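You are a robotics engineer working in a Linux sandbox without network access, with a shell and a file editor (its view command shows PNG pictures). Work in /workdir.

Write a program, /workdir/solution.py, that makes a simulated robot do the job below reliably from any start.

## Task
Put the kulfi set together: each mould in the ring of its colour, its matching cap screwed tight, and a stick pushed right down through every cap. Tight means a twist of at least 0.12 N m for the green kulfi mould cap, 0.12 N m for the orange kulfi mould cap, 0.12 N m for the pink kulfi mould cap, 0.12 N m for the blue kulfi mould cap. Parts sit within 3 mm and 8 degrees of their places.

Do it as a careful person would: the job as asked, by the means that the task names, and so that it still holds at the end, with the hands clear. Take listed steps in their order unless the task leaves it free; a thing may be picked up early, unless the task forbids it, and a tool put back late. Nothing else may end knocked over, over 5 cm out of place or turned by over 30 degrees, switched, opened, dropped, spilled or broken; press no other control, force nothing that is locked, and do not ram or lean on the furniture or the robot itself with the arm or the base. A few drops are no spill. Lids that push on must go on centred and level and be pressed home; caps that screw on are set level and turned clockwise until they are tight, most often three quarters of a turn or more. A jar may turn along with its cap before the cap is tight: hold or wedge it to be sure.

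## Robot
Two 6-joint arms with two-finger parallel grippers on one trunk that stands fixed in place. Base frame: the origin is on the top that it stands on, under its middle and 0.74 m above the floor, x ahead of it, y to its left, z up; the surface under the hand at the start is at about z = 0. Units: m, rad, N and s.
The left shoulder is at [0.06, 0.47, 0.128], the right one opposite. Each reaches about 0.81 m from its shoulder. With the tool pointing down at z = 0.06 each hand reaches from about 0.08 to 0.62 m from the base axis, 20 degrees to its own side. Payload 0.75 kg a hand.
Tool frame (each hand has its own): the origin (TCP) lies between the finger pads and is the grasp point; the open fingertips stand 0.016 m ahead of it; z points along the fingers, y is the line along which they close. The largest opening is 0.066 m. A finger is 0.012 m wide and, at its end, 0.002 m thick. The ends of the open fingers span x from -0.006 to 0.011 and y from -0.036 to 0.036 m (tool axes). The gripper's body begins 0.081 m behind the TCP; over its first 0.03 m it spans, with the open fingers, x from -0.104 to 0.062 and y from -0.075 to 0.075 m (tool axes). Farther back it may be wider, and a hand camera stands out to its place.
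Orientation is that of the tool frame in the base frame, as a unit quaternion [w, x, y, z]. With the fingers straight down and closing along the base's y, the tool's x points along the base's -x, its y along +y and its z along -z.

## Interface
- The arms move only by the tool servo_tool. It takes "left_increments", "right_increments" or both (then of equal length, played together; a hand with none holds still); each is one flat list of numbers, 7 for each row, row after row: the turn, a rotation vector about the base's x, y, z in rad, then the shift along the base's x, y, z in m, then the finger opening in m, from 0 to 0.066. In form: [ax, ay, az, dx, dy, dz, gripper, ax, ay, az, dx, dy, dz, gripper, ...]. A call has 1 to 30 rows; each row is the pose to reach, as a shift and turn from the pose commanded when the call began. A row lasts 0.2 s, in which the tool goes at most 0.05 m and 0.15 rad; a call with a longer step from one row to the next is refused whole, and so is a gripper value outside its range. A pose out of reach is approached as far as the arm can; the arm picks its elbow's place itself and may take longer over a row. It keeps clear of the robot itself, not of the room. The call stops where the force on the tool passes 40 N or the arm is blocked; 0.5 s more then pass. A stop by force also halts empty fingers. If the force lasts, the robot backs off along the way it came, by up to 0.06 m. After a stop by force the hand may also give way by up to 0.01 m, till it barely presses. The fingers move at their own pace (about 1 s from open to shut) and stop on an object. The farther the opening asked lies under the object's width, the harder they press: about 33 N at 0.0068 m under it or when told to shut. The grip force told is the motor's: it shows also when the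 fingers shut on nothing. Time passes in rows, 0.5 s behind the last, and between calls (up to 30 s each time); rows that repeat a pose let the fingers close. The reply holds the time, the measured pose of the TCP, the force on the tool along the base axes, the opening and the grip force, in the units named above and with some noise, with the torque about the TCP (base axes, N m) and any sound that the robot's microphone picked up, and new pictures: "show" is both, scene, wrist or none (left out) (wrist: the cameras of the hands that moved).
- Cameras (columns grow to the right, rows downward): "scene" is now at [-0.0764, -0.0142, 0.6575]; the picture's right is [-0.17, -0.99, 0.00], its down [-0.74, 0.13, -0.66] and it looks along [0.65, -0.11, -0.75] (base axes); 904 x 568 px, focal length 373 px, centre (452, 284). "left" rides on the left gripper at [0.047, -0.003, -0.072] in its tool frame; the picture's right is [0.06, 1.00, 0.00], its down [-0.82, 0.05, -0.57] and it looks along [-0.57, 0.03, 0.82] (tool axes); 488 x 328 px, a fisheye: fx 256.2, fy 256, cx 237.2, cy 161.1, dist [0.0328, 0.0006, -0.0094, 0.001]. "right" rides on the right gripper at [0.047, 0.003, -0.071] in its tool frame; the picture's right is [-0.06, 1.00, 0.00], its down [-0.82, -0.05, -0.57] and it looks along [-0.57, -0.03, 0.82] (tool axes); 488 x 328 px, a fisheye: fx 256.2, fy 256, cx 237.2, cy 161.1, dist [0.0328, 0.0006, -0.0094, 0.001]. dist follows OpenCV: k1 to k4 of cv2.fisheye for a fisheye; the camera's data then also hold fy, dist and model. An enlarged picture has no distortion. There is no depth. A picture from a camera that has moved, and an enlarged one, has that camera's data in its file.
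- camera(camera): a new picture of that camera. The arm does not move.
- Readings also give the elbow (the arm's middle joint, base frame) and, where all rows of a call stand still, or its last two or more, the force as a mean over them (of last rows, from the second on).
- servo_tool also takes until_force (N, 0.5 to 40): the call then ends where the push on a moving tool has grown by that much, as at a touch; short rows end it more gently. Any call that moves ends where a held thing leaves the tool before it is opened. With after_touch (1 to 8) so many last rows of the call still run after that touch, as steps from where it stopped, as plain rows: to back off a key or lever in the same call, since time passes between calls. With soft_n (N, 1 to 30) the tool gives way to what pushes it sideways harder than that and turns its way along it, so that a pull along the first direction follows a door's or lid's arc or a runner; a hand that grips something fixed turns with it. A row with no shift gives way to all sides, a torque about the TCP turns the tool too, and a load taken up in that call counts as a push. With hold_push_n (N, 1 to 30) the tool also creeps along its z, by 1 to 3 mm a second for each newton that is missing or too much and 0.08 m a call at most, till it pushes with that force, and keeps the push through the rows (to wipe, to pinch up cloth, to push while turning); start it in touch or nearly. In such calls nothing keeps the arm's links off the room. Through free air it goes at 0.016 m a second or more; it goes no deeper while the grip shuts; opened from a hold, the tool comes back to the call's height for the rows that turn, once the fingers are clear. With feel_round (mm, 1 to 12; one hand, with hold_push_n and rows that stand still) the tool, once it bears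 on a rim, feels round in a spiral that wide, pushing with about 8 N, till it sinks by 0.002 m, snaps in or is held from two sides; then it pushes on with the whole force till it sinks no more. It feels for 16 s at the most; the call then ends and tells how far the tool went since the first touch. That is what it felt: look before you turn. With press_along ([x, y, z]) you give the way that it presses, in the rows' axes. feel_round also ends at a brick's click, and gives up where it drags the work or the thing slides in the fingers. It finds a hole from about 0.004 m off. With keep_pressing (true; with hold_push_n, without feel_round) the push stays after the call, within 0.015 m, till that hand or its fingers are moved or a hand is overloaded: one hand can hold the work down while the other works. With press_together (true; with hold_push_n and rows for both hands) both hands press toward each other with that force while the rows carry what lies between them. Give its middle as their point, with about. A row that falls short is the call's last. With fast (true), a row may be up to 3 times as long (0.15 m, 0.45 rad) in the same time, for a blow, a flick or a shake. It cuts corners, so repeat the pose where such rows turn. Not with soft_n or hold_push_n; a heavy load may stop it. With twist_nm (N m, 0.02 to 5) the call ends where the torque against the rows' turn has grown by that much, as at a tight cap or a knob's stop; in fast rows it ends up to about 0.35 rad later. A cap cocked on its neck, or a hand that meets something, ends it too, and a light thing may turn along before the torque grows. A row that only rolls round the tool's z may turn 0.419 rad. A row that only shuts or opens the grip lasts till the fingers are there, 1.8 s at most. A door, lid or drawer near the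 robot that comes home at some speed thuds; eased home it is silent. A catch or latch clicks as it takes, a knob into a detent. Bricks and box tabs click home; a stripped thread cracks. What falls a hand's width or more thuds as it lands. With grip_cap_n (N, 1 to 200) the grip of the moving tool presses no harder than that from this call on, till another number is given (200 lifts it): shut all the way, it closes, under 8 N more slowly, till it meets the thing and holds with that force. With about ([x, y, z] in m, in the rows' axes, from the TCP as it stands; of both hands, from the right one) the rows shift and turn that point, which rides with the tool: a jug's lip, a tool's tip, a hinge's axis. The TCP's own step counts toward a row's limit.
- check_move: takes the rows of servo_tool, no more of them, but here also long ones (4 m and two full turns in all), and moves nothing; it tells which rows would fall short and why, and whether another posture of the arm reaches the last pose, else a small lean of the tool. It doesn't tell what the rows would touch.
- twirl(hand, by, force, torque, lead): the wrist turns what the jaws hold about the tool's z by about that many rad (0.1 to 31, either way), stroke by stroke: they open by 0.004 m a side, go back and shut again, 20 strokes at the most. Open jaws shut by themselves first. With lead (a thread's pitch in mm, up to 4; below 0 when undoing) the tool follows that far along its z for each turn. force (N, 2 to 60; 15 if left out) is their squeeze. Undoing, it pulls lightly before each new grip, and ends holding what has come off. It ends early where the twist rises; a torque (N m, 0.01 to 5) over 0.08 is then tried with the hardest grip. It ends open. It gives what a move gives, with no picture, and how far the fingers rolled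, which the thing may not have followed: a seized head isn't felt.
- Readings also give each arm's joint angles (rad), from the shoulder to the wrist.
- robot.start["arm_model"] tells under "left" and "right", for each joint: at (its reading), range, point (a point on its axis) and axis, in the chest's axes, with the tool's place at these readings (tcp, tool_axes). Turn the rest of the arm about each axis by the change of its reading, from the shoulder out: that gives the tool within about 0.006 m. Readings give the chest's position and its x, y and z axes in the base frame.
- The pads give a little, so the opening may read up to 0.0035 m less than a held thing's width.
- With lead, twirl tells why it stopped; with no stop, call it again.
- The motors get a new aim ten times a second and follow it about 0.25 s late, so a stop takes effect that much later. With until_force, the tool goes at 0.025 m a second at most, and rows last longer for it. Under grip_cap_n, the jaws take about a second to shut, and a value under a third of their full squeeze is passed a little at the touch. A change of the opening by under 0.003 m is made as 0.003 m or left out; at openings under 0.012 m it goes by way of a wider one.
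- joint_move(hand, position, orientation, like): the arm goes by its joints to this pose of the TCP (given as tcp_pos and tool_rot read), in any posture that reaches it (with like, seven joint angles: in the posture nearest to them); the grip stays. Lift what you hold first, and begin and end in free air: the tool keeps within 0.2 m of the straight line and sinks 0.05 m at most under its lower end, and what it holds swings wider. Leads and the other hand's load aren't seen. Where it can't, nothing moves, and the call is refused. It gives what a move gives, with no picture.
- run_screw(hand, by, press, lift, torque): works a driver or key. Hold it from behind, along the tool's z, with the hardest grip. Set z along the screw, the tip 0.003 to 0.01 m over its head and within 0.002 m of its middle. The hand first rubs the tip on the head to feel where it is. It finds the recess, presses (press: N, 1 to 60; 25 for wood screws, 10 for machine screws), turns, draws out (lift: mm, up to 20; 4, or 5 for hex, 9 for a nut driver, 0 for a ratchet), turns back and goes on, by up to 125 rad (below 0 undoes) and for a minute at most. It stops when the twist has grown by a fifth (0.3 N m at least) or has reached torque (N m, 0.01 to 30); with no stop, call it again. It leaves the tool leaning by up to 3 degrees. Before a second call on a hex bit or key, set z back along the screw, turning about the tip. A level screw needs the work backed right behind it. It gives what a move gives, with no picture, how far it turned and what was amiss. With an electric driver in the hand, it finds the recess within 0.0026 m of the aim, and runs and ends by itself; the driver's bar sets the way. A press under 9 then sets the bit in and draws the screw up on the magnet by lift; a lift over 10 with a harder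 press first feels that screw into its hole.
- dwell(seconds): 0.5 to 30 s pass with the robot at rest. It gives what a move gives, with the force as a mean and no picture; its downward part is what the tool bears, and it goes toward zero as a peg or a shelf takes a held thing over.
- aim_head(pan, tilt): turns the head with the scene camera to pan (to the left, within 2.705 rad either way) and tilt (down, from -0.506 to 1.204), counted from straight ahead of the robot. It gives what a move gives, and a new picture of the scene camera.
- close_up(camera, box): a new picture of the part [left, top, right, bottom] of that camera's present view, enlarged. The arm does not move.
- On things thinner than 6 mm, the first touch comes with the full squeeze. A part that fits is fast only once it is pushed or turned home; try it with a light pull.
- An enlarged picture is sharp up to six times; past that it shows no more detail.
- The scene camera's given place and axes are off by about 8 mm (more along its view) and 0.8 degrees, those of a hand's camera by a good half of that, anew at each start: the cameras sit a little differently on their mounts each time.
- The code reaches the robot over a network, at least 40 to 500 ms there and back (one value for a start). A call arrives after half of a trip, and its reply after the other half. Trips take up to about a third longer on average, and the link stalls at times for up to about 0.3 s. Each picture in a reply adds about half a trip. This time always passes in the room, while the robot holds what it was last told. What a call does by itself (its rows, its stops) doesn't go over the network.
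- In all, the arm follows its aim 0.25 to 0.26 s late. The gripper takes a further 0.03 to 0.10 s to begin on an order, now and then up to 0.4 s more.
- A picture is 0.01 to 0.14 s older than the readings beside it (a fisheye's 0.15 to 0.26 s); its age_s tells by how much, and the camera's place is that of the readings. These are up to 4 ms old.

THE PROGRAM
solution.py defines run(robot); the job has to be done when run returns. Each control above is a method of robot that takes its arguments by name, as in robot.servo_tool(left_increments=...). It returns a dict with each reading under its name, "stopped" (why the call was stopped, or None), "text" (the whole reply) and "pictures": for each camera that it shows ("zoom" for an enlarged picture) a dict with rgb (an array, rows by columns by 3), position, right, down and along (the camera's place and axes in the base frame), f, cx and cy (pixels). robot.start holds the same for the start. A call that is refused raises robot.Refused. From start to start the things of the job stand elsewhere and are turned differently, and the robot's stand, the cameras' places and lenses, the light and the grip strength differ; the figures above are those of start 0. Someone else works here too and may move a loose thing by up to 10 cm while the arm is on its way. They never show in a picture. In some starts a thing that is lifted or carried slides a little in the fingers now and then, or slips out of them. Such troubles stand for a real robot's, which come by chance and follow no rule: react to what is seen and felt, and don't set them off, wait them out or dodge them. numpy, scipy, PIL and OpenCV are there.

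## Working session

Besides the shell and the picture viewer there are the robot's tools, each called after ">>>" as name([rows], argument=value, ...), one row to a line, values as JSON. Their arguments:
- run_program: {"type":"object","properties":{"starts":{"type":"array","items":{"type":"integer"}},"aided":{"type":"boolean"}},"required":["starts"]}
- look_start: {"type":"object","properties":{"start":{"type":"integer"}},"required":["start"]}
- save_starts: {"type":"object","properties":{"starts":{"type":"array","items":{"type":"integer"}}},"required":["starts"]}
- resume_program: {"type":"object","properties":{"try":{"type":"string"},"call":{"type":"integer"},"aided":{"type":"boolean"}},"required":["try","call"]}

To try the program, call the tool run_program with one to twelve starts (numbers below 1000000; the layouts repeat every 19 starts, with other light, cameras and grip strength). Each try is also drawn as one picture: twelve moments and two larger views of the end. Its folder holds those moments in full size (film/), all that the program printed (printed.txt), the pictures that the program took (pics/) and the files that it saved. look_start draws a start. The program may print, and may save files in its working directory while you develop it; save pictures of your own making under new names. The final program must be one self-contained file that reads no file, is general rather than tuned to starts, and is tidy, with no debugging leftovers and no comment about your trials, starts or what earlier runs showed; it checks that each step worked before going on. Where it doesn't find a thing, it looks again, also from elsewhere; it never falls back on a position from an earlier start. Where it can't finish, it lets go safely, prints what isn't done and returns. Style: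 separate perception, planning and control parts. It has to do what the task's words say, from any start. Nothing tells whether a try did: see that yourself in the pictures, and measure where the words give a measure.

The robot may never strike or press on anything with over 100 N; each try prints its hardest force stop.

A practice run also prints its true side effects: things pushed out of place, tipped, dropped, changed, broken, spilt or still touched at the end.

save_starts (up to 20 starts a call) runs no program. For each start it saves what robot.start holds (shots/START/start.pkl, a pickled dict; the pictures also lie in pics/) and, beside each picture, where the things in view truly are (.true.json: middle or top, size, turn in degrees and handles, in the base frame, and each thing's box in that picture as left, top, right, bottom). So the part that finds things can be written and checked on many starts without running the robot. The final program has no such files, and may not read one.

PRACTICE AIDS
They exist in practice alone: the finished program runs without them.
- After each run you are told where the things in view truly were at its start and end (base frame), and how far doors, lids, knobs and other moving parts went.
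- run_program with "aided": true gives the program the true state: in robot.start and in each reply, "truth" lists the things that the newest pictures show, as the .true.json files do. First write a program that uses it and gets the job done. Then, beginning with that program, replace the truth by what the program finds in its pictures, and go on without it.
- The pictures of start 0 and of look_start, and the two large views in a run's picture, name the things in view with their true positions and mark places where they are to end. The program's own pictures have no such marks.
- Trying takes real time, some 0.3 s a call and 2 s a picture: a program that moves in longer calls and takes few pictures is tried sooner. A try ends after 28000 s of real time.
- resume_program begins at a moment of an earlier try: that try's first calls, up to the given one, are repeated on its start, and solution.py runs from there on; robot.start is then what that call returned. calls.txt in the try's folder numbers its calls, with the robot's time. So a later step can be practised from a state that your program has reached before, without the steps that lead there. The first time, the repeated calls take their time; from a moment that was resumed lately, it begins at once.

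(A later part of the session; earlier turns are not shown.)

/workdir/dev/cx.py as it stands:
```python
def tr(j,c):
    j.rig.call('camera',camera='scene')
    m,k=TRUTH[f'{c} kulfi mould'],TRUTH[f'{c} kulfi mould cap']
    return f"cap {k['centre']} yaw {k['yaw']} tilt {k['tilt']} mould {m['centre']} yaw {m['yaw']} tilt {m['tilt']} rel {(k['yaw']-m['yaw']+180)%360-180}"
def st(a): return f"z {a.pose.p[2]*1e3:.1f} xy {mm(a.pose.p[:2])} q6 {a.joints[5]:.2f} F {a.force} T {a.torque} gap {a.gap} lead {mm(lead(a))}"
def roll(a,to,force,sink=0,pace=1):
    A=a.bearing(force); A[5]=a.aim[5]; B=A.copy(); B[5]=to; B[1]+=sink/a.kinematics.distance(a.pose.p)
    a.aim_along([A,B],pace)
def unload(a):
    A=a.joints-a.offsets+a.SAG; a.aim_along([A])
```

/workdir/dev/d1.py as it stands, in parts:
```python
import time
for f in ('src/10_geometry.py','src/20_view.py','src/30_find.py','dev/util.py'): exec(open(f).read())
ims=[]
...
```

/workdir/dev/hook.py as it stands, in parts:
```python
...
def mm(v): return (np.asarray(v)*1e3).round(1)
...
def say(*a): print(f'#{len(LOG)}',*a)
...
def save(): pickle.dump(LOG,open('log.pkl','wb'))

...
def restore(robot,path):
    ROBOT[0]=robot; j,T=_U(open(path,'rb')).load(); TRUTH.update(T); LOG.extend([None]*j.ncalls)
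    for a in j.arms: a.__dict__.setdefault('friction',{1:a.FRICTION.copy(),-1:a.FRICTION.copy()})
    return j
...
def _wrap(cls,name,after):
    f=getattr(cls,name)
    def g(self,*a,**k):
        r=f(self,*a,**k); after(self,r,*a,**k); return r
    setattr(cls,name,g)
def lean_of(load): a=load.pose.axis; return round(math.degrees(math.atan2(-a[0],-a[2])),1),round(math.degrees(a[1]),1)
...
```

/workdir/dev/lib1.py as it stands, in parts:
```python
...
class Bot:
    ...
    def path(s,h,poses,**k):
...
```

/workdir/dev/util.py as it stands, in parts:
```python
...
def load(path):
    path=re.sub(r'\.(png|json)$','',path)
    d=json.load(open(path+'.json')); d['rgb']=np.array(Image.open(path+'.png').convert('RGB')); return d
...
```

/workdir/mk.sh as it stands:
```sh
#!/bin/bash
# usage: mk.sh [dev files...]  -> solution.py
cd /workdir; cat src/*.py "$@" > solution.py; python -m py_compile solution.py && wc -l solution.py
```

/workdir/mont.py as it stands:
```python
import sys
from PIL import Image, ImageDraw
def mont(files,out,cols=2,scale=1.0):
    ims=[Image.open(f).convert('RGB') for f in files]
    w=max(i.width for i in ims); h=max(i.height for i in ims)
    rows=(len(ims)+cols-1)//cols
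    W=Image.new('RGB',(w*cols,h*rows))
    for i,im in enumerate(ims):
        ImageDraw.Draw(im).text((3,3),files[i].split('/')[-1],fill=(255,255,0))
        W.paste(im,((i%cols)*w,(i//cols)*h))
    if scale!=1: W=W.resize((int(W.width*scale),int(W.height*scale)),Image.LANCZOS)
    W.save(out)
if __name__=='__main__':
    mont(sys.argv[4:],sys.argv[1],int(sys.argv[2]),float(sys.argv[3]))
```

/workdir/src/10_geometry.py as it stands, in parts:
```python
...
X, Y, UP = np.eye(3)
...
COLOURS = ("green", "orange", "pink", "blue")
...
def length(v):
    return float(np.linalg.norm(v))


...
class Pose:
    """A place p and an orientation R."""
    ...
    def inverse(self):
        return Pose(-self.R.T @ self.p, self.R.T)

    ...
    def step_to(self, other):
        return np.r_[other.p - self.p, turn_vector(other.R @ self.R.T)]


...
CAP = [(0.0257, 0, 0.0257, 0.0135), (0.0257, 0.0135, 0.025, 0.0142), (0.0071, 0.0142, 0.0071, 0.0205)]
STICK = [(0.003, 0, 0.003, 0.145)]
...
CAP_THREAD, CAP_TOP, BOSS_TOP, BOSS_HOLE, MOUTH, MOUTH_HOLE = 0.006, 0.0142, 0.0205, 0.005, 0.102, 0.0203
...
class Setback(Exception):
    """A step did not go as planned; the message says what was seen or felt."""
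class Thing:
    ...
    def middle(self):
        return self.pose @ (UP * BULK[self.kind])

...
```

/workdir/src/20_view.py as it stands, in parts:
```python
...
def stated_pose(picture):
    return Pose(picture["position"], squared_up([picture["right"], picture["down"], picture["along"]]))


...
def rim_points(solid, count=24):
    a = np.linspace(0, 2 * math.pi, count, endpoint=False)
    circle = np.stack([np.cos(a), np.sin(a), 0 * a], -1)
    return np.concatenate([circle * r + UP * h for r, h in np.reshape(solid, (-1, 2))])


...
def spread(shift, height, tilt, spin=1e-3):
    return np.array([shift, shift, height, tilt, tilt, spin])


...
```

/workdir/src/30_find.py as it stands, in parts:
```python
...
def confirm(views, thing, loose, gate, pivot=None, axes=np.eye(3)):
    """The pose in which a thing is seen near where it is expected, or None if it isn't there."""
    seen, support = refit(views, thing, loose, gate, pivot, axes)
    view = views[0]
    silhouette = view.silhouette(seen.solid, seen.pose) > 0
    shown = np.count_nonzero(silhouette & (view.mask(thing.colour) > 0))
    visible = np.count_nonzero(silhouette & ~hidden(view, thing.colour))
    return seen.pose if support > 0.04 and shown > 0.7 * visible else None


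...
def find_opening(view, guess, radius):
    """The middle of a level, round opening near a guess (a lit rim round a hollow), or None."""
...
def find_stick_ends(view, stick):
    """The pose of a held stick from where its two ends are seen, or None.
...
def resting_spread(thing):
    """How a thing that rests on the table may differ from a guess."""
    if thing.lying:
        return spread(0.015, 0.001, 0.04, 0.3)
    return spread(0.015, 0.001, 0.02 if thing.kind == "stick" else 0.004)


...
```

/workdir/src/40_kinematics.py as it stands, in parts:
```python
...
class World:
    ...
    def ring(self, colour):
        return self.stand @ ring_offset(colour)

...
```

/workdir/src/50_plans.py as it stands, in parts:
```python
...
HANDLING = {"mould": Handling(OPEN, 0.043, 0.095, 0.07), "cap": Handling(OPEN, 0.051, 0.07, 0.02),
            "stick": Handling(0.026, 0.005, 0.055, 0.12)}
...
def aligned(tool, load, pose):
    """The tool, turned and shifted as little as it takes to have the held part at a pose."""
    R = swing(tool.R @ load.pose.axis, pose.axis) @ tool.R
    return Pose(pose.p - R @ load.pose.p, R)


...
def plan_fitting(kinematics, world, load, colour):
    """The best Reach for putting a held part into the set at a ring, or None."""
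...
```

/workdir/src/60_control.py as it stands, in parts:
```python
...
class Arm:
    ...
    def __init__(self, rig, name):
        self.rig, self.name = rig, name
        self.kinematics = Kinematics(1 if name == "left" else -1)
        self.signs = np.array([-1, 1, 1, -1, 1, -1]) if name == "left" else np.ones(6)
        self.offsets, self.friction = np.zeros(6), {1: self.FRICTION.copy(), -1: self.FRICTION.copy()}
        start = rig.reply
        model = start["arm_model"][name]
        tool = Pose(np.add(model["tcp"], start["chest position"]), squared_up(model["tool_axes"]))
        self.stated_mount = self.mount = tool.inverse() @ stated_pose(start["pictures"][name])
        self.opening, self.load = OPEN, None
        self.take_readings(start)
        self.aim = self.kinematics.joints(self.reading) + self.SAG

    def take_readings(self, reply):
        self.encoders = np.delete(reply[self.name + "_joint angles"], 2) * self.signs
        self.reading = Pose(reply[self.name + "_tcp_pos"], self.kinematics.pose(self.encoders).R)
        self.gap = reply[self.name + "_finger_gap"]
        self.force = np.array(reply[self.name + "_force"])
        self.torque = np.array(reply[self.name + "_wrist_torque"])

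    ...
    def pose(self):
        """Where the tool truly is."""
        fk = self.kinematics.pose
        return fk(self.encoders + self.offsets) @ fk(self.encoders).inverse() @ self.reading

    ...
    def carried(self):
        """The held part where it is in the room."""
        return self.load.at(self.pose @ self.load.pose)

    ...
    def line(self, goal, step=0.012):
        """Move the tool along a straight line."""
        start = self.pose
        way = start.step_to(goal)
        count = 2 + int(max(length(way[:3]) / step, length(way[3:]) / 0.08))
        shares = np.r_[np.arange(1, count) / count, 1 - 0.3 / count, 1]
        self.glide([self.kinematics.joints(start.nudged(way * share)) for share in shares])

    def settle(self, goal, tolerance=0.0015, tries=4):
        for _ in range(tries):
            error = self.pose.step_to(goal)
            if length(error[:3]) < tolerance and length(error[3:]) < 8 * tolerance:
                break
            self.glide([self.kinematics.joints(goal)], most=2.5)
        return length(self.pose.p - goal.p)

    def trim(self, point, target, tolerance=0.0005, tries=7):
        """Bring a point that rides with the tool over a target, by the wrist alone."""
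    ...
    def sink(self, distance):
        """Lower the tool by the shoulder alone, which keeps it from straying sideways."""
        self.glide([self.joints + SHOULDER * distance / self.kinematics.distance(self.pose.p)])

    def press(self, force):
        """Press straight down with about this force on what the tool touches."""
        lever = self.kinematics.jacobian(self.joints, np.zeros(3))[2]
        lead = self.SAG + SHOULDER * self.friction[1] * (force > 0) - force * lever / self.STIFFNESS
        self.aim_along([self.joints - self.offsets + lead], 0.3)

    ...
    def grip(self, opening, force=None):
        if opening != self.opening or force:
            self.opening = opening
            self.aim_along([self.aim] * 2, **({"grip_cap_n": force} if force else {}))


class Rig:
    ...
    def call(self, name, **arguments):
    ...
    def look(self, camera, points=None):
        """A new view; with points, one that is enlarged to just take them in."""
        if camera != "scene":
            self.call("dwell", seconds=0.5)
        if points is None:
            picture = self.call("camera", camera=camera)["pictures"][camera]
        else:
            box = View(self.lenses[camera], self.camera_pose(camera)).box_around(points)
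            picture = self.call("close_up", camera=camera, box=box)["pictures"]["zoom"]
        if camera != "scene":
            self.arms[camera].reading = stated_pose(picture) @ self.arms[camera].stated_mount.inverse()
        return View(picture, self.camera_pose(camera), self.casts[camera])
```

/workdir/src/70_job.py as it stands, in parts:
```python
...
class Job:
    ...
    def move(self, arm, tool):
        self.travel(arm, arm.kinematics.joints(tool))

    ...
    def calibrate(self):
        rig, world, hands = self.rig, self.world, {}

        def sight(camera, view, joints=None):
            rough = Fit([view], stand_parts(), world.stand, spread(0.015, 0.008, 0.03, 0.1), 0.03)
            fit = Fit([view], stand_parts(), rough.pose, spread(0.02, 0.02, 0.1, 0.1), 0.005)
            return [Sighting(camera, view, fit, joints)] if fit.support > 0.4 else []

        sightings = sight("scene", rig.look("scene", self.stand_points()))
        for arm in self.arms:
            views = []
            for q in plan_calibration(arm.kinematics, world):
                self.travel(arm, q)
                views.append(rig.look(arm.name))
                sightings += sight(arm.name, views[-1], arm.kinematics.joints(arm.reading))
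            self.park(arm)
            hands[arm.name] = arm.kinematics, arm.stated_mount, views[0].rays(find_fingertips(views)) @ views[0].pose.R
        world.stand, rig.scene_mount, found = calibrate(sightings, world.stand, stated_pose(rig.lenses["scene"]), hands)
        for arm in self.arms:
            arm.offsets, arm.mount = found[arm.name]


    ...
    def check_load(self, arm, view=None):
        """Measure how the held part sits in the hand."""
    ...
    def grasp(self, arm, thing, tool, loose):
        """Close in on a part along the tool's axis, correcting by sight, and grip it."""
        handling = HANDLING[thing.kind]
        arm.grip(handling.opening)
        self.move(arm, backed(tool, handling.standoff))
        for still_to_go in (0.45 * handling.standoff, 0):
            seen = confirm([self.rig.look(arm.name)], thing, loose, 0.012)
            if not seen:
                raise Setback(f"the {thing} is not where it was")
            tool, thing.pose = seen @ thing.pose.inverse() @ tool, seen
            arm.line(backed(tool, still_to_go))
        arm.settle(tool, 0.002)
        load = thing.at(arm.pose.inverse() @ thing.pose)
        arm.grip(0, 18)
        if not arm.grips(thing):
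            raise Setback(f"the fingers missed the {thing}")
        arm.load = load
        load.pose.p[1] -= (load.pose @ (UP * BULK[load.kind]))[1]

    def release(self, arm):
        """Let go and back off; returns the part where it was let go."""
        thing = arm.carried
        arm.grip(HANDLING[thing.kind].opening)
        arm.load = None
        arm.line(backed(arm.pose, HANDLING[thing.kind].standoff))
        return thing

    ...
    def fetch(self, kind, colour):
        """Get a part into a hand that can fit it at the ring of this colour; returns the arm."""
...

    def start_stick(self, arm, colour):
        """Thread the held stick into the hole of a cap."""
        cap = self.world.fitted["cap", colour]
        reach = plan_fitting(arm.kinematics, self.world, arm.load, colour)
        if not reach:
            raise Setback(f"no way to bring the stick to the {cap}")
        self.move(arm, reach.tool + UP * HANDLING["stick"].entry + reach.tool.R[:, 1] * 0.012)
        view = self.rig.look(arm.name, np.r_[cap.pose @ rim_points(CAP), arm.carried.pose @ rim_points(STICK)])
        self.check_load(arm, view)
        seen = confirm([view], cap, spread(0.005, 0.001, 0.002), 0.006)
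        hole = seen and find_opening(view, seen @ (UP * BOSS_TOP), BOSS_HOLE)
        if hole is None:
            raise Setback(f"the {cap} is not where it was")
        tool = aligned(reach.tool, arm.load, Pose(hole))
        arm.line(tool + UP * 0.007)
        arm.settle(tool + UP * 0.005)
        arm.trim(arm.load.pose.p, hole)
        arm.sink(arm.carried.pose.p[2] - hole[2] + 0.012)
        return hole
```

```bash
cd /workdir; cat > dev/g3.py <<'E'
exec(''.join(open(f).read() for f in sorted(__import__('glob').glob('/workdir/src/*.py'))))
exec(open('/workdir/dev/util.py').read())
exec(open('/workdir/dev/hook.py').read())
j=restore(None,'runs/021_start7/ck_caps.pkl')
for run in ('021_start7','022_start7'):
  L=pickle.load(open(f'runs/{run}/log.pkl','rb'))
  idx=[i for i,l in enumerate(L) if l and l[3]]
  files=sorted(glob.glob(f'runs/{run}/pics/*.json'),key=lambda f:int(os.path.basename(f).split('_')[0]))
  files=[f for f in files if 'true' not in f]
  print(len(idx),len(files))
  for i,f in zip(idx,files[-len(idx):]):
    cam=L[i][1].get('camera')
    if cam in ('left','right'):
        a=j.rig.arms[cam]; a.take_readings(L[i-1][2]); p=json.load(open(f))
        r2=stated_pose(p)@a.stated_mount.inverse(); s=a.reading.step_to(r2)
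        print(os.path.basename(f),cam,L[i-1][0],mm(s[:3]@a.reading.R),mm(s[3:]@a.reading.R), 'left_tcp_pos' in L[i][2])
E
python dev/g3.py
```

```text
45 45
270_left.json left dwell [ 0.9 -0.7  0.2] [ 0.5  0.6 -0. ] False
273_left.json left dwell [ 1.  -0.6  0.3] [ 0.5  0.8 -0.8] False
279_left.json left dwell [ 0.9 -0.6  0.2] [-0.3  1.5 -1.7] False
284_left.json left dwell [-1.4 -0.5  0.5] [ 2.8 -0.9 -1.7] False
393_right.json right dwell [0.4 0.6 0.4] [ 0.5  0.5 -1. ] False
396_right.json right dwell [0.4 0.4 0.3] [ 0.4 -0.9  1.3] False
401_right.json right dwell [0.5 0.4 0.3] [-0.2 -0.9  1.1] False
406_right.json right dwell [-1.7  0.3  0.4] [ 1.9  3.4 -0.4] False
452_right.json right dwell [ 0.4  1.  -0.1] [ 2.2 -0.1  0.1] False
455_right.json right dwell [0.4 0.9 0.3] [ 1.3 -0.8  1.1] False
461_right.json right dwell [ 0.2  0.9 -0.1] [ 1.1 -0.7  1.2] False
465_right.json right dwell [-1.6  0.5  0.6] [0.  1.8 2. ] False
517_left.json left dwell [ 0.8 -0.5  0.2] [ 0.3 -0.1 -2.5] False
520_left.json left dwell [ 0.9 -0.5  0.6] [-1.  -1.9 -0.6] False
525_left.json left dwell [ 0.8 -0.4  0.2] [-1.   0.3 -0.8] False
529_left.json left dwell [ 1.1 -1.6  0.4] [-0.5  1.1 -0.7] False
540_right.json right dwell [0.3 1.7 0.2] [2.1 0.4 0.8] False
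543_right.json right dwell [0.  1.7 0.3] [2.7 1.6 0.6] False
551_right.json right dwell [-0.3  1.6  0.2] [ 2.4 -1.8  0.1] False
555_right.json right dwell [-1.6  0.5  0.4] [0.3 2.3 2.4] False
17 17
646_left.json left dwell [ 0.8 -1.4  0.3] [-1.6  1.  -0.4] False
649_left.json left dwell [ 0.9 -1.4 -0.1] [-0.4  0.8 -2. ] False
657_left.json left dwell [ 0.6 -1.2  0.6] [-0.2  2.2 -0. ] False
661_zoom.json left dwell [ 0.9 -0.9  0.5] [-1.9 -0.4 -2.1] False
678_left.json left dwell [ 0.9 -0.9  0. ] [-1.1 -0.8 -0.7] False
688_right.json right dwell [-0.5  2.   0.5] [3.2 0.6 2.7] False
```

```bash
cd /workdir; cat > dev/g3.py <<'E'
exec(''.join(open(f).read() for f in sorted(__import__('glob').glob('/workdir/src/*.py'))))
exec(open('/workdir/dev/util.py').read())
exec(open('/workdir/dev/hook.py').read())
j=restore(None,'runs/021_start7/ck_caps.pkl')
for run in ('015_start7','021_start7',):
  L=pickle.load(open(f'runs/{run}/log.pkl','rb'))
  idx=[i for i,l in enumerate(L) if l and l[3]]
  files=sorted(glob.glob(f'runs/{run}/pics/*.json'),key=lambda f:int(os.path.basename(f).split('_')[0]))
  files=[f for f in files if 'true' not in f]
  print(len(idx),len(files))
  for i,f in zip(idx,files[-len(idx):]):
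    cam=L[i][1].get('camera')
    if cam in ('left','right'):
        a=j.rig.arms[cam]; a.take_readings(L[i-1][2]); p=json.load(open(f))
        r2=stated_pose(p)@a.stated_mount.inverse(); s=a.reading.step_to(r2); F=a.kinematics.pose(a.encoders); s2=F.step_to(r2)
        print(os.path.basename(f),cam,L[i-1][0],'base',mm(s[:3]),'vsFK',mm(s2[:3]),'tool',mm(s[:3]@a.reading.R),'vsFK tool',mm(s2[:3]@a.reading.R),a.encoders.round(2))
print(L[i-1][2]['text']); print(L[i][2])
E
python dev/g3.py | cut -c1-250
```

```text
Traceback (most recent call last):
  File "/workdir/dev/g3.py", line 6, in <module>
    L=pickle.load(open(f'runs/{run}/log.pkl','rb'))
                  ~~~~^^^^^^^^^^^^^^^^^^^^^^^^^^^^
FileNotFoundError: [Errno 2] No such file or directory: 'runs/015_start7/log.pkl'
```

```bash
cd /workdir; ls runs/*/log.pkl; sed -i "s/'015_start7'/'016_start7'/" dev/g3.py; python dev/g3.py | cut -c1-250
```

```text
runs/004_start5/log.pkl
runs/006_start5/log.pkl
runs/007_start5/log.pkl
runs/008_start5/log.pkl
runs/009_start5/log.pkl
runs/010_start5/log.pkl
runs/011_start5/log.pkl
runs/012_start5/log.pkl
runs/013_start0/log.pkl
runs/013_start12/log.pkl
runs/013_start15/log.pkl
runs/013_start3/log.pkl
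runs/013_start8/log.pkl
runs/014_start12/log.pkl
runs/016_start7/log.pkl
runs/017_start7/log.pkl
runs/018_start7/log.pkl
runs/019_start7/log.pkl
runs/020_start7/log.pkl
runs/021_start7/log.pkl
runs/022_start7/log.pkl
37 38
062_right.json right dwell base [-0.4 -0.1 -0.1] vsFK [-0.4 -0.2  0.1] tool [ 0.3 -0.2  0.1] vsFK tool [ 0.4 -0.3 -0.1] [ 0.5   0.26  1.54 -0.09  1.38  0.8 ]
065_right.json right dwell base [-0.2 -0.3 -0.4] vsFK [ 0.4 -0.3  0. ] tool [ 0.1 -0.4  0.5] vsFK tool [-0.5 -0.2  0. ] [ 0.51  0.31  1.66 -0.1   1.22  0.83]
071_right.json right dwell base [-0.3  0.2 -0.2] vsFK [-0.4 -0.1  0.3] tool [0.3 0.1 0.1] vsFK tool [ 0.3 -0.3 -0.3] [ 0.52  0.31  1.65 -0.1   1.22  0.83]
075_right.json right dwell base [-0.4 -0.7  0.2] vsFK [-0.5 -0.8 -0.6] tool [ 0.5  0.  -0.7] vsFK tool [ 0.7 -0.7 -0.5] [ 1.03 -0.07  1.79  1.05  0.6   0.09]
079_left.json left dwell base [ 0.   0.9 -0. ] vsFK [0.1 0.7 0.3] tool [ 0.3 -0.1 -0.8] vsFK tool [ 0.5 -0.2 -0.6] [-0.76 -0.03  2.44 -2.36  1.4  -0.27]
082_left.json left dwell base [0.4 0.3 0.1] vsFK [0.6 0.5 0.3] tool [ 0.1 -0.5 -0.3] vsFK tool [ 0.3 -0.7 -0.4] [-0.92 -0.01  2.28 -2.47  1.2  -0.28]
092_left.json left dwell base [0.1 0.7 0.2] vsFK [ 0.   1.  -0.1] tool [ 0.4 -0.2 -0.6] vsFK tool [ 0.2 -0.1 -1. ] [-1.    0.06  2.15 -2.56  1.13 -0.24]
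097_left.json left dwell base [-1.2  0.5 -0.2] vsFK [-1.6  0.3 -0.1] tool [ 1.1 -0.7  0.2] vsFK tool [ 1.1 -1.1  0.1] [-0.95  0.5   1.07  0.01  1.56  0.01]
106_left.json left dwell base [-1.5  0.4 -0.4] vsFK [-1.4  0.6 -0.1] tool [ 0.7 -1.4  0.4] vsFK tool [ 0.9 -1.3  0.1] [-0.57  0.46  1.23 -0.    1.46  0.77]
110_left.json left dwell base [-1.5  0.6 -0.3] vsFK [-1.7  0.3 -0.1] tool [ 0.9 -1.3  0.3] vsFK tool [ 0.6 -1.6  0.1] [-0.58  0.48  1.38 -0.    1.28  0.77]
119_left.json left dwell base [-1.3  0.5 -0.2] vsFK [-1.5  0.5 -0.4] tool [ 0.8 -1.2  0.2] vsFK tool [ 0.8 -1.4  0.4] [-0.58  0.47  1.37 -0.01  1.29  0.77]
124_left.json left dwell base [-0.1  0.6 -0.3] vsFK [0.3 0.7 0.1] tool [-0.1  0.1 -0.6] vsFK tool [ 0.3 -0.3 -0.6] [-1.    0.09  2.09 -2.52  1.09 -0.52]
127_right.json right dwell base [-0.4 -0.9  0.1] vsFK [-0.7 -1.2  0.4] tool [ 0.3 -0.3 -0.9] vsFK tool [ 0.5 -0.1 -1.4] [ 0.92 -0.46  2.03  0.83  0.63  0.57]
131_right.json right dwell base [-0.4 -0.5  0.3] vsFK [-0.3 -0.9  0.2] tool [ 0.3  0.1 -0.7] vsFK tool [ 0.1 -0.2 -0.9] [ 1.04 -0.29  1.97  0.83  0.45  0.56]
137_right.json right dwell base [-0.5 -0.5  0.1] vsFK [ 0.  -0.9 -0.6] tool [ 0.4 -0.1 -0.6] vsFK tool [-0.1 -0.9 -0.6] [ 1.09 -0.16  1.89  0.88  0.38  0.51]
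142_right.json right dwell base [-1.1  0.4 -0.3] vsFK [-1.3  0.7 -0.3] tool [0.4 1.2 0.2] vsFK tool [0.2 1.5 0.1] [ 1.03  0.57  0.97 -0.1   1.45  0.09]
152_left.json left dwell base [-1.  -0.  -0.4] vsFK [-0.5  0.5  0.1] tool [ 0.9 -0.4  0.4] vsFK tool [ 0.6  0.2 -0.1] [-0.35  0.18  1.65  0.    1.32  0.02]
156_left.json left dwell base [-0.9  0.1 -0.3] vsFK [-0.9  0.4 -0.7] tool [ 0.9 -0.2  0.3] vsFK tool [1.  0.  0.7] [-0.36  0.2   1.79  0.01  1.13  0.01]
161_left.json left dwell base [-0.9  0.  -0.2] vsFK [-0.6  0.3  0.3] tool [ 0.8 -0.3  0.2] vsFK tool [ 0.7  0.1 -0.3] [-0.36  0.21  1.79  0.01  1.14  0.01]
165_left.json left dwell base [0.3 0.5 0.1] vsFK [0.3 0.8 0.4] tool [ 0.2 -0.3 -0.5] vsFK tool [ 0.5 -0.5 -0.6] [-1.01  0.09  2.08 -2.52  1.08 -0.18]
168_right.json right dwell base [-0.4 -0.9  0. ] vsFK [-0.4 -0.8  0.4] tool [ 0.6 -0.2 -0.8] vsFK tool [ 0.4  0.2 -0.8] [ 0.75 -0.36  1.96  1.07  0.92  0.04]
171_right.json right dwell base [-0.5 -0.6  0.4] vsFK [ 0.1 -0.9  0.3] tool [ 0.5  0.3 -0.7] vsFK tool [-0.1 -0.1 -1. ] [ 0.92 -0.23  1.92  1.07  0.71  0.06]
179_right.json right dwell base [-0.5 -0.9  0.4] vsFK [-0.6 -1.   0.2] tool [ 0.4  0.2 -0.9] vsFK tool [ 0.6 -0.  -1. ] [ 0.99 -0.12  1.84  1.09  0.64  0.03]
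184_right.json right dwell base [-1.   0.4 -0.4] vsFK [-0.7  0.7 -0.4] tool [0.2 1.1 0.3] vsFK tool [-0.2  1.   0.3] [ 0.94  0.45  1.16 -0.09  1.56  0.01]
197_right.json right dwell base [-0.5 -1.3 -0.4] vsFK [-0.2 -1.2 -0.1] tool [-1.2 -0.7  0.4] vsFK tool [-1.1 -0.4  0. ] [0.2  0.58 1.04 0.09 1.57 1.55]
200_right.json right dwell base [-0.3 -1.1 -0.3] vsFK [-0.1 -1.6 -0.4] tool [-1.  -0.5  0.3] vsFK tool [-1.6 -0.4  0.3] [0.23 0.61 1.17 0.08 1.42 1.55]
205_right.json right dwell base [-0.3 -1.  -0.3] vsFK [ 0.1 -1.1 -0.2] tool [-1.  -0.5  0.3] vsFK tool [-1.1 -0.1  0.1] [0.25 0.61 1.18 0.08 1.41 1.56]
210_right.json right dwell base [-1.8 -0.2 -0.6] vsFK [-1.6  0.  -0.2] tool [-0.7  1.7  0.3] vsFK tool [-0.7  1.5 -0.1] [ 1.48  0.74  0.93 -0.18  1.64 -0.5 ]
221_left.json left dwell base [-1.5  0.4 -0.4] vsFK [-1.7  0.5  0. ] tool [ 0.7 -1.4  0.4] vsFK tool [ 0.8 -1.6 -0. ] [-1.4   0.3   1.45 -0.    1.38 -0.  ]
224_left.json left dwell base [-1.5  0.5 -0.6] vsFK [-1.7  0.3  0.3] tool [ 0.8 -1.4  0.6] vsFK tool [ 0.6 -1.6 -0.3] [-1.4   0.36  1.56  0.    1.22 -0.  ]
232_left.json left dwell base [-1.5  0.7  0.4] vsFK [-1.2  0.8  0.1] tool [ 1.  -1.4 -0.4] vsFK tool [ 1.  -1.  -0.1] [-1.41  0.36  1.55  0.01  1.22 -0.01]
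236_left.json left dwell base [0.3 0.4 0. ] vsFK [0.4 0.8 0.6] tool [ 0.  -0.3 -0.3] vsFK tool [ 0.6 -0.7 -0.6] [-1.    0.09  2.09 -2.52  1.09 -0.2 ]
239_right.json right dwell base [-0.6 -0.7  0.2] vsFK [-0.8 -0.6  0.3] tool [ 0.6  0.1 -0.7] vsFK tool [ 0.8  0.3 -0.6] [ 0.74 -0.35  1.96  1.08  0.92  0.03]
243_right.json right dwell base [-0.4 -0.8  0.4] vsFK [ 0.1 -1.   0.3] tool [ 0.4  0.1 -0.9] vsFK tool [-0.1 -0.2 -1. ] [ 0.91 -0.22  1.9   1.08  0.72  0.06]
249_right.json right dwell base [-0.4 -0.8  0.2] vsFK [-0.3 -1.1  0.4] tool [ 0.4  0.  -0.8] vsFK tool [ 0.4  0.1 -1.2] [ 0.99 -0.1   1.82  1.09  0.64  0.04]
254_right.json right dwell base [-1.1  0.4 -0.3] vsFK [-1.   0.6  0.2] tool [0.5 1.  0.2] vsFK tool [ 0.3  1.1 -0.3] [ 0.82  0.23  1.48 -0.09  1.45  0.07]
45 45
270_left.json left dwell base [-1.1  0.1 -0.2] vsFK [-1.6 -0.2 -0.3] tool [ 0.9 -0.7  0.2] vsFK tool [ 1.  -1.2  0.3] [-0.69  0.27  1.68 -0.    1.18  0.04]
273_left.json left dwell base [-1.2  0.2 -0.3] vsFK [-1.3  0.1  0.2] tool [ 1.  -0.6  0.3] vsFK tool [ 1.  -0.8 -0.2] [-0.7   0.32  1.77 -0.    1.06  0.03]
279_left.json left dwell base [-1.   0.2 -0.2] vsFK [-1.3  0.4 -0.2] tool [ 0.9 -0.6  0.2] vsFK tool [ 1.2 -0.6  0.2] [-0.71  0.3   1.75  0.01  1.09  0.02]
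284_left.json left dwell base [ 0.1  1.5 -0.5] vsFK [ 0.1  1.4 -0.6] tool [-1.4 -0.5  0.5] vsFK tool [-1.3 -0.5  0.6] [-0.92  0.43  0.94 -0.    1.77 -2.79]
393_right.json right dwell base [-0.5  0.5 -0.4] vsFK [-0.5  0.5 -0.5] tool [0.4 0.6 0.4] vsFK tool [0.4 0.6 0.5] [ 0.31 -0.18  2.27 -0.08  1.1   0.09]
396_right.json right dwell base [-0.5  0.3 -0.3] vsFK [-0.1  0.4  0.1] tool [0.4 0.4 0.3] vsFK tool [-0.   0.4 -0.2] [ 0.3  -0.09  2.33 -0.08  0.95  0.08]
401_right.json right dwell base [-0.6  0.2 -0.3] vsFK [-0.5  0.7 -0.4] tool [0.5 0.4 0.3] vsFK tool [0.3 0.9 0.4] [ 0.3  -0.13  2.31 -0.08  1.    0.07]
406_right.json right dwell base [-1.2 -1.2 -0.4] vsFK [-1.6 -1.1  0.3] tool [-1.7  0.3  0.4] vsFK tool [-2.   0.1 -0.3] [ 1.04  0.67  0.56 -0.09  1.92 -2.73]
452_right.json right dwell base [-1.   0.5  0. ] vsFK [-1.1  0.6 -0.2] tool [ 0.4  1.  -0.1] vsFK tool [0.5 1.2 0.1] [ 0.97 -0.21  2.29 -0.09  1.1   0.3 ]
455_right.json right dwell base [-0.9  0.3 -0.4] vsFK [-0.8  0.6 -0.2] tool [0.4 0.9 0.3] vsFK tool [0.2 1.  0.1] [ 0.97 -0.12  2.36 -0.08  0.95  0.3 ]
461_right.json right dwell base [-0.8  0.6  0. ] vsFK [-1.   0.9 -0. ] tool [ 0.2  0.9 -0.1] vsFK tool [ 0.1  1.3 -0.1] [ 0.98 -0.17  2.34 -0.08  1.    0.3 ]
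465_right.json right dwell base [-1.1 -1.2 -0.5] vsFK [-1.  -1.6 -0.2] tool [-1.6  0.5  0.6] vsFK tool [-1.6  0.9  0.3] [ 0.95  0.38  1.06 -0.09  1.76 -2.73]
517_left.json left dwell base [-0.9  0.  -0.2] vsFK [-0.9 -0.   0. ] tool [ 0.8 -0.5  0.2] vsFK tool [ 0.7 -0.5 -0. ] [-0.56 -0.29  2.36 -0.    1.07  0.04]
520_left.json left dwell base [-1.   0.1 -0.6] vsFK [-0.5 -0.2  0.1] tool [ 0.9 -0.5  0.6] vsFK tool [ 0.3 -0.5 -0.1] [-0.58 -0.2   2.45 -0.    0.91  0.02]
525_left.json left dwell base [-0.9  0.2 -0.2] vsFK [-1.   0.1 -0.1] tool [ 0.8 -0.4  0.2] vsFK tool [ 0.9 -0.5  0.1] [-0.59 -0.26  2.43  0.    0.96  0.02]
529_left.json left dwell base [-1.7  0.9 -0.4] vsFK [-1.7  0.4  0.2] tool [ 1.1 -1.6  0.4] vsFK tool [ 0.6 -1.7 -0.2] [-1.4   0.33  1.69 -0.    1.15  0.09]
540_right.json right dwell base [-1.7  0.1 -0.3] vsFK [-2.   0.2 -0. ] tool [0.3 1.7 0.2] vsFK tool [ 0.2  2.  -0.2] [ 1.45  0.72  0.96 -0.09  1.5   0.09]
543_right.json right dwell base [-1.6  0.3 -0.4] vsFK [-1.7  0.1 -0.7] tool [0.  1.7 0.3] vsFK tool [0.2 1.7 0.5] [ 1.45  0.77  1.01 -0.09  1.41  0.09]
551_right.json right dwell base [-1.4  0.6 -0.3] vsFK [-1.5  0.8  0.2] tool [-0.3  1.6  0.2] vsFK tool [-0.5  1.6 -0.4] [ 1.44  0.78  0.98 -0.09  1.46  0.09]
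555_right.json right dwell base [-1.3 -1.2 -0.3] vsFK [-0.9 -1.4 -0.3] tool [-1.6  0.5  0.4] vsFK tool [-1.4  0.8  0.4] [ 0.84  0.14  1.4  -0.08  1.66 -2.72]
time_s: 1018.8
left_tcp_pos: [0.2838, 0.4282, 0.3042]
left_tool_rot: [0.106, 0.083, 0.991, -0.011]
left_force: [0.4, 0.0, -1.2]
left_wrist_torque: [0.0, 0.01, 0.02]
left_finger_gap: 0.066
left_finger_force: 0.0
left_joint angles: [0.185, -0.539, 0.0, 1.827, 0.0, 1.639, 0.016]
left_elbow: [-0.0409, 0.489, 0.4159]
right_tcp_pos: [0.3524, -0.1766, 0.1747]
right_tool_rot: [0.013, -0.047, 0.998, -0.044]
right_force: [0.2, -0.2, -2.1]
right_wrist_torque: [0.0, -0.05, 0.02]
right_finger_gap: 0.035
right_finger_force: 0.1
right_joint angles: [0.826, 0.223, 0.0, 1.461, -0.08, 1.501, 0.74]
right_elbow: [0.1439, -0.3789, 0.407]
right joints allow a turn about the tool's z of: [2.269, -3.665]
chest position: [-0.0002, 0.0001, 0.1279]
chest axes: [[1.0, 0.0, 0.0], [0.0, 1.0, 0.0], [0.0, 0.0, 1.0]]
head pan, tilt: [-0.079, 0.969]
{'stopped': None, 'text': 'taken', 'taken': '', 'truth': [{'name': 'kulfi stand', 'centre': [0.348, -0.056, 0.034], 'size': [0.35, 0.11, 0.068], 'yaw': -91.0, 'tilt': 0, 'foot_top_z': [0.0, 0.068]}, {'name': 'green kulfi mould', 'centre': [0.351, 0.0
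```

```bash
cd /workdir; python - <<'E'
p='src/60_control.py'; s=open(p).read()
s=s.replace('''        if camera != "scene":
            self.arms[camera].reading = stated_pose(picture) @ self.arms[camera].stated_mount.inverse()
''','')
s=s.replace('''        self.stated_mount = self.mount = tool.inverse()''','''        self.mount = tool.inverse()''')
open(p,'w').write(s)
p='src/70_job.py'; s=open(p).read()
s=s.replace('arm.stated_mount','arm.mount')
i=s.index('    def start_stick')
s=s[:i]+'''    def sight_hole(self, arm, cap):
        """Measure the held stick and the hole of a cap in one picture; returns the hole's middle."""
        view = self.rig.look(arm.name, np.r_[cap.pose @ rim_points(CAP), arm.carried.pose @ rim_points(STICK)])
        self.check_load(arm, view)
        stick = find_stick_ends(view, arm.carried)
        if not stick:
            raise Setback("the stick is not in the hand as it was")
        arm.load.pose = arm.pose.inverse() @ stick
        seen = confirm([view], cap, spread(0.005, 0.0005, 0.002), 0.006)
        hole = seen and find_opening(view, seen @ (UP * BOSS_TOP), BOSS_HOLE)
        if hole is None:
            raise Setback(f"the {cap} is not where it was")
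        return hole

    def start_stick(self, arm, colour):
        """Thread the held stick into the hole of a cap."""
        cap = self.world.fitted["cap", colour]
        reach = plan_fitting(arm.kinematics, self.world, arm.load, colour)
        if not reach:
            raise Setback(f"no way to bring the stick to the {cap}")
        aside = reach.tool.R[:, 1] * 0.012
        self.move(arm, reach.tool + UP * HANDLING["stick"].entry + aside)
        hole = self.sight_hole(arm, cap)
        arm.line(aligned(reach.tool, arm.load, Pose(hole + aside + UP * 0.008)))
        hole = self.sight_hole(arm, cap)
        tool = aligned(reach.tool, arm.load, Pose(hole))
        arm.line(tool + UP * 0.007)
        arm.settle(tool + UP * 0.006)
        arm.trim(arm.load.pose.p, hole)
        return hole
'''
s=s.replace("        arm.grip(0, 18)\n","        arm.grip(0, 200 if thing.kind == \"stick\" else 18)\n")
open(p,'w').write(s)
p='src/30_find.py'; s=open(p).read()
s=s.replace('''    return spread(0.015, 0.001, 0.02 if thing.kind == "stick" else 0.004)''','''    return spread(0.003 if thing.kind == "stick" else 0.015, 0.001, 0.004)''')
s=s.replace("support > 0.04 and","support > 0.025 and")
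open(p,'w').write(s)
E
cat > dev/e14.py <<'E'
for n in ('sink','press'): _wrap(Arm,n,lambda a,r,*x,n=n,**k:say('   ',n,np.round(x,3),st(a)))
_wrap(Arm,'trim',lambda a,r,*x,**k:say('    trim',mm(r)))
_wrap(Job,'sight_hole',lambda j,r,a,c:say('  ends: tip',mm(a.load.pose.p),'top',mm(a.load.pose@(UP*0.145)),lean_of(a.load),'tip-hole',mm(a.carried.pose.p-r)))
def ts(j,c,hole=None):
    if hole is None: j.rig.call('camera',camera='scene')
    else: j.rig.look('scene',hole+np.array([[0.02,0.02,0.03],[-0.02,-0.02,-0.02]]))
    t=min(TRUTH['sticks'],key=lambda s:length(s['centre'][:2]-j.world.ring(c)[:2])); return t['centre'],t['tilt'],t['foot_top_z'],TRUTH[f'{c} kulfi mould cap']['centre']
def run(robot):
    j=restore(robot,'/workdir/runs/021_start7/ck_caps.pkl')
    try:
        for c in COLOURS[:2]:
            a=j.fetch('stick',c); hole=j.start_stick(a,c); say('above',mm(a.carried.pose.p-hole),st(a),ts(j,c,hole))
            j.rig.look(a.name,hole+np.array([[0.03,0.03,0.0],[-0.03,-0.03,0.0]]))
            a.sink(a.carried.pose.p[2] - hole[2] + 0.012)
            say('started',mm(a.carried.pose.p-hole),st(a),ts(j,c,hole))
            j.rig.look(a.name,hole+np.array([[0.03,0.03,0.0],[-0.03,-0.03,0.0]]))
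            if (a.carried.pose.p-hole)[2]>-0.004:
                a.press(20); say('pressed',mm(a.carried.pose.p-hole),st(a),ts(j,c,hole))
            if (a.carried.pose.p-hole)[2]>-0.004: break
            for d in (0.03,0.05):
                a.line(aligned(a.pose,a.load,Pose(hole-UP*d))); say(' down',d,mm(a.carried.pose.p-hole),st(a),ts(j,c))
            a.press(0); t=j.release(a); say('END',ts(j,c)); j.world.fitted['stick',c]=t
    except Setback as e: say('SETBACK',e)
    save()
E
./mk.sh dev/hook.py dev/cx.py dev/e14.py
```

```text
1661 solution.py
```

>>> resume_program(try="021_start7", call=539, aided=true)

```text
start 7: the program ran to its end; ended at 1118 s after 70 calls; force stops 0; side effects: kulfi stick2 is still touched; picture: runs/023_start7/film.png
truly, at the start (base frame, m): kulfi stand middle [0.349, -0.055, 0.034], turned -91.0 degrees; green kulfi mould middle [0.428, -0.276, 0.051], turned -106.0 degrees; kulfi stick middle [0.216, -0.045, 0.079], turned -84.0 degrees; orange kulfi mould middle [0.461, 0.208, 0.051], turned -76.0 degrees; kulfi stick middle [0.22, -0.081, 0.079], turned -84.0 degrees; pink kulfi mould middle [0.428, 0.334, 0.051], turned -90.0 degrees; kulfi stick middle [0.223, -0.117, 0.079], turned -84.0 degrees; blue kulfi mould middle [0.543, -0.329, 0.051], turned -52.0 degrees; kulfi stick middle [0.227, -0.152, 0.079], turned -84.0 degrees; green kulfi mould cap middle [0.373, 0.206, 0.01], turned 4.0 degrees; orange kulfi mould cap middle [0.305, -0.401, 0.01], turned 157.0 degrees; pink kulfi mould cap middle [0.2, -0.266, 0.01], turned 55.0 degrees; blue kulfi mould cap middle [0.251, 0.343, 0.01], turned 7.0 degrees; stick block middle [0.219, -0.097, 0.018], turned -84.0 degrees; leaflet middle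 [0.599, -0.051, 0.133], turned -88.0 degrees
truly, at the end (base frame, m): kulfi stand middle [0.348, -0.056, 0.034], turned -91.0 degrees; green kulfi mould middle [0.35, 0.065, 0.061], turned 175.0 degrees; kulfi stick middle [0.349, 0.064, 0.087], turned -51.0 degrees; orange kulfi mould middle [0.348, -0.015, 0.061], turned -118.0 degrees; kulfi stick middle [0.361, -0.021, 0.209], turned 17.0 degrees; pink kulfi mould middle [0.346, -0.096, 0.061], turned -162.0 degrees; kulfi stick middle [0.225, -0.116, 0.079], turned -85.0 degrees; blue kulfi mould middle [0.345, -0.175, 0.061], turned 21.0 degrees; kulfi stick middle [0.228, -0.152, 0.079], turned -85.0 degrees; green kulfi mould cap middle [0.35, 0.065, 0.111], turned 21.0 degrees; orange kulfi mould cap middle [0.348, -0.015, 0.111], turned -77.0 degrees; pink kulfi mould cap middle [0.346, -0.096, 0.111], turned 26.0 degrees; blue kulfi mould cap middle [0.345, -0.175, 0.111], turned 10.0 degrees; stick block middle [0.222, -0.097, 0.018], turned -85.0 degrees; leaflet middle [0.599, -0.051, 0.133], turned -88.0 degrees
-0.3 -17.2   1.1   9.   -5.2]
#576 started [ 2.7 -1.  -9.9] z 245.2 xy [362.1  61.6] q6 -0.02 F [ 0.7 -0.8  2.6] T [ 0.07  0.02 -0.02] gap 0.0046 lead [ -2.2  -0.3 -17.2   1.1   9.   -5.2] ([0.353, 0.062, 0.185], 1, [0.113, 0.258], [0.351, 0.063, 0.111])
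#580  down 0.03 [ -0.4   0.7 -35.2] z 220.0 xy [359.7  64.6] q6 -0.02 F [ 5.  -6.1  2.6] T [ 0.06  0.   -0.03] gap 0.0046 lead [  6.3 -37.8   4.8  -5.4 -10.4   0.7] ([0.35, 0.064, 0.16], 1, [0.088, 0.233], [0.35, 0.064, 0.111])
#582  down 0.05 [ -0.1   1.1 -49.4] z 205.8 xy [358.8  66.7] q6 -0.02 F [ 4.5 -5.4  1.9] T [ 0.07 -0.02 -0.04] gap 0.0046 lead [  5.1 -29.1  -2.2  -5.2  -4.9  -0.7] ([0.35, 0.065, 0.146], 0, [0.073, 0.218], [0.35, 0.064, 0.111])
#583     press [0] z 205.3 xy [359.   66.7] q6 -0.02 F [-2.   3.9 -0.9] T [-0.05  0.02  0.  ] gap 0.0046 lead [ -0.3 -12.2 -10.8   0.1  -2.1  -0.4]
#585 released left stick [359.   68.8 142.5] lead [ -0.3 -25.4 -26.8  -1.    5.8   0.4] est [  4.3 -19.6 -17.4   3.8   0.6  -2.7]
#586 END ([0.349, 0.064, 0.087], 3, [0.014, 0.159], [0.35, 0.065, 0.111])
#593   see stick OK moved [ 6.5  4.5 -0.6] turn 0.6 sup 0.03 share 1.00 err ([8.0, 6.5, -1.0], 'tilt', 0.3, 2)
#596   see stick OK moved [-0.1 -0.6 -0.7] turn 0.1 sup 0.03 share 1.00 err ([7.9, 5.9, -1.8], 'tilt', 0.4, 2)
#599 grasped right stick pad [ 2.3 -0.1  7.8] lean (-19.9, -0.1) gap 0.0046 q [ 1.26  0.5   1.21 -0.19  1.73 -0.58] lead [ -7.2 -30.7  -2.9   3.4  -1.7   6.7] est [-14.7  -9.5  -0.6   0.9  30.3   3.2]
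#602   see stick OK moved [-0.8  1.9 -3.8] turn 0.3 sup 0.06 share 1.00 err ([6.6, 7.1, -4.9], 'tilt', 0.4, 1)
#602   in hand right stick pad [-0.9 -0.1 10.6] lean (-19.8, -0.4) gap 0.0046
#606   see stick OK moved [-0.5  0.3 -6.1] turn 0.6 sup 0.05 share 0.99 err ([4.9, 7.0, -9.2], 'tilt', 1.2, 1)
#606   in hand right stick pad [-3.8 -0.2 16. ] lean (-19.3, -0.2) gap 0.0046
#606   see orange cap OK moved [6.8 0.9 0.4] turn 0.0 sup 0.03 share 0.78 err ([14.4, 6.7, 0.6], 'tilt', 0.0, 0)
#606   opening (array([360.4,  -4.3, 121.9]), array([-2.,  4.,  0.]))
#606   ends: tip [-44.8   0.3 134.3] top [ 2.7 -0.3 -2.7] (-19.1, -0.2) tip-hole [  2.9 -11.3   5.3]
#609   see stick OK moved [-0.2 -0.1 -1.3] turn 0.2 sup 0.05 share 1.00 err ([5.8, 6.5, -10.6], 'tilt', 0.4, 2)
#609   in hand right stick pad [-4.3 -0.2 17.4] lean (-19.3, -0.2) gap 0.0046
#609   see orange cap NO moved [8.5 2.2 0.4] turn 0.0 sup 0.02 share 0.77 err ([16.0, 7.9, 0.6], 'tilt', 0.0, 0)
#609 SETBACK the orange cap is not where it was
```

```bash
cd /workdir; head -32 runs/023_start7/printed.txt | cut -c1-250; ls runs/023_start7/pics/*.png; python mont.py v/a.png 3 0.9 $(ls runs/023_start7/pics/*zoom.png | head -9)
```

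```text
#544   see stick OK moved [ 4.4 -4.4 -1. ] turn 0.5 sup 0.06 share 1.00 err ([8.7, -0.1, -1.4], 'tilt', 0.9, 2)
#547   see stick OK moved [ 0.6 -1.6 -1.7] turn 0.3 sup 0.08 share 1.00 err ([9.3, -1.7, -3.1], 'tilt', 1.2, 2)
#552 grasped left stick pad [3.1 0.1 7.4] lean (10.0, 0.1) gap 0.0046 q [-1.24  0.56  1.07 -0.05  1.34  0.21] lead [  2.1 -34.6 -15.5  -0.9   2.1  -5.4] est [  1.3 -10.6  -5.9   3.   17.5  -2.9]
#555   see stick OK moved [ 1.   1.1 -3.5] turn 2.1 sup 0.10 share 0.98 err ([10.2, -1.3, -3.4], 'tilt', 1.8, 2)
#555   in hand left stick pad [ 2.9  1.6 11. ] lean (12.1, 0.5) gap 0.0046
#559   see stick OK moved [-0.9  1.5  1.5] turn 0.6 sup 0.16 share 0.96 err ([8.2, 3.6, -2.6], 'tilt', 1.0, 1)
#559   in hand left stick pad [4.2 1.2 9.2] lean (12.1, -0.1) gap 0.0046
#559   see green cap OK moved [ 3.1 -2.9 -1.7] turn 0.0 sup 0.08 share 0.99 err ([8.3, 4.8, -1.8], 'tilt', 0.0, 0)
#559   opening (array([359.3,  67. , 119.5]), array([ 0. , -0.8,  0. ]))
#559   ends: tip [ 30.6   1.5 131.4] top [  0.    1.1 -10.3] (12.2, -0.1) tip-hole [ 7.4 16.7 12.3]
#562   see stick OK moved [-0.2  0.2 -0.4] turn 0.7 sup 0.15 share 0.96 err ([8.1, 3.8, -2.6], 'tilt', 0.7, 0)
#562   in hand left stick pad [4.  1.2 9.7] lean (12.9, -0.0) gap 0.0046
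#562   see green cap OK moved [ 2.6 -2.5 -1.4] turn 0.0 sup 0.08 share 1.00 err ([7.8, 5.3, -1.4], 'tilt', 0.0, 0)
#562   opening (array([359. ,  67.5, 119.9]), array([ 0.2, -0.8,  0. ]))
#562   ends: tip [ 30.5   1.6 131.8] top [-0.5  1.2 -9.8] (12.3, -0.1) tip-hole [11.7  6.1  8. ]
#571     trim 1.9
#572 above [1.7 0.7 6.9] z 262.1 xy [359.1  66. ] q6 -0.02 F [ 3.1 -3.2  1. ] T [ 0.02  0.05 -0.01] gap 0.0046 lead [ -2.6 -24.8 -11.3   0.7  -2.4  -3.6] ([0.351, 0.065, 0.202], 1, [0.13, 0.275], [0.351, 0.063, 0.111])
#575     sink [0.019] z 245.2 xy [362.1  61.6] q6 -0.02 F [ 0.7 -0.8  2.6] T [ 0.07  0.02 -0.02] gap 0.0046 lead [ -2.2  -0.3 -17.2   1.1   9.   -5.2]
#576 started [ 2.7 -1.  -9.9] z 245.2 xy [362.1  61.6] q6 -0.02 F [ 0.7 -0.8  2.6] T [ 0.07  0.02 -0.02] gap 0.0046 lead [ -2.2  -0.3 -17.2   1.1   9.   -5.2] ([0.353, 0.062, 0.185], 1, [0.113, 0.258], [0.351, 0.063, 0.111])
#580  down 0.03 [ -0.4   0.7 -35.2] z 220.0 xy [359.7  64.6] q6 -0.02 F [ 5.  -6.1  2.6] T [ 0.06  0.   -0.03] gap 0.0046 lead [  6.3 -37.8   4.8  -5.4 -10.4   0.7] ([0.35, 0.064, 0.16], 1, [0.088, 0.233], [0.35, 0.064, 0.111])
#582  down 0.05 [ -0.1   1.1 -49.4] z 205.8 xy [358.8  66.7] q6 -0.02 F [ 4.5 -5.4  1.9] T [ 0.07 -0.02 -0.04] gap 0.0046 lead [  5.1 -29.1  -2.2  -5.2  -4.9  -0.7] ([0.35, 0.065, 0.146], 0, [0.073, 0.218], [0.35, 0.064, 0.111])
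#583     press [0] z 205.3 xy [359.   66.7] q6 -0.02 F [-2.   3.9 -0.9] T [-0.05  0.02  0.  ] gap 0.0046 lead [ -0.3 -12.2 -10.8   0.1  -2.1  -0.4]
#585 released left stick [359.   68.8 142.5] lead [ -0.3 -25.4 -26.8  -1.    5.8   0.4] est [  4.3 -19.6 -17.4   3.8   0.6  -2.7]
#586 END ([0.349, 0.064, 0.087], 3, [0.014, 0.159], [0.35, 0.065, 0.111])
#593   see stick OK moved [ 6.5  4.5 -0.6] turn 0.6 sup 0.03 share 1.00 err ([8.0, 6.5, -1.0], 'tilt', 0.3, 2)
#596   see stick OK moved [-0.1 -0.6 -0.7] turn 0.1 sup 0.03 share 1.00 err ([7.9, 5.9, -1.8], 'tilt', 0.4, 2)
#599 grasped right stick pad [ 2.3 -0.1  7.8] lean (-19.9, -0.1) gap 0.0046 q [ 1.26  0.5   1.21 -0.19  1.73 -0.58] lead [ -7.2 -30.7  -2.9   3.4  -1.7   6.7] est [-14.7  -9.5  -0.6   0.9  30.3   3.2]
#602   see stick OK moved [-0.8  1.9 -3.8] turn 0.3 sup 0.06 share 1.00 err ([6.6, 7.1, -4.9], 'tilt', 0.4, 1)
#602   in hand right stick pad [-0.9 -0.1 10.6] lean (-19.8, -0.4) gap 0.0046
#606   see stick OK moved [-0.5  0.3 -6.1] turn 0.6 sup 0.05 share 0.99 err ([4.9, 7.0, -9.2], 'tilt', 1.2, 1)
#606   in hand right stick pad [-3.8 -0.2 16. ] lean (-19.3, -0.2) gap 0.0046
#606   see orange cap OK moved [6.8 0.9 0.4] turn 0.0 sup 0.03 share 0.78 err ([14.4, 6.7, 0.6], 'tilt', 0.0, 0)
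runs/023_start7/pics/604_left.png
runs/023_start7/pics/607_left.png
runs/023_start7/pics/615_left.png
runs/023_start7/pics/619_zoom.png
runs/023_start7/pics/622_zoom.png
runs/023_start7/pics/632_zoom.png
runs/023_start7/pics/634_zoom.png
runs/023_start7/pics/636_zoom.png
runs/023_start7/pics/638_zoom.png
runs/023_start7/pics/640_scene.png
runs/023_start7/pics/642_scene.png
runs/023_start7/pics/646_scene.png
runs/023_start7/pics/653_right.png
runs/023_start7/pics/656_right.png
runs/023_start7/pics/662_right.png
runs/023_start7/pics/666_zoom.png
runs/023_start7/pics/669_zoom.png
```

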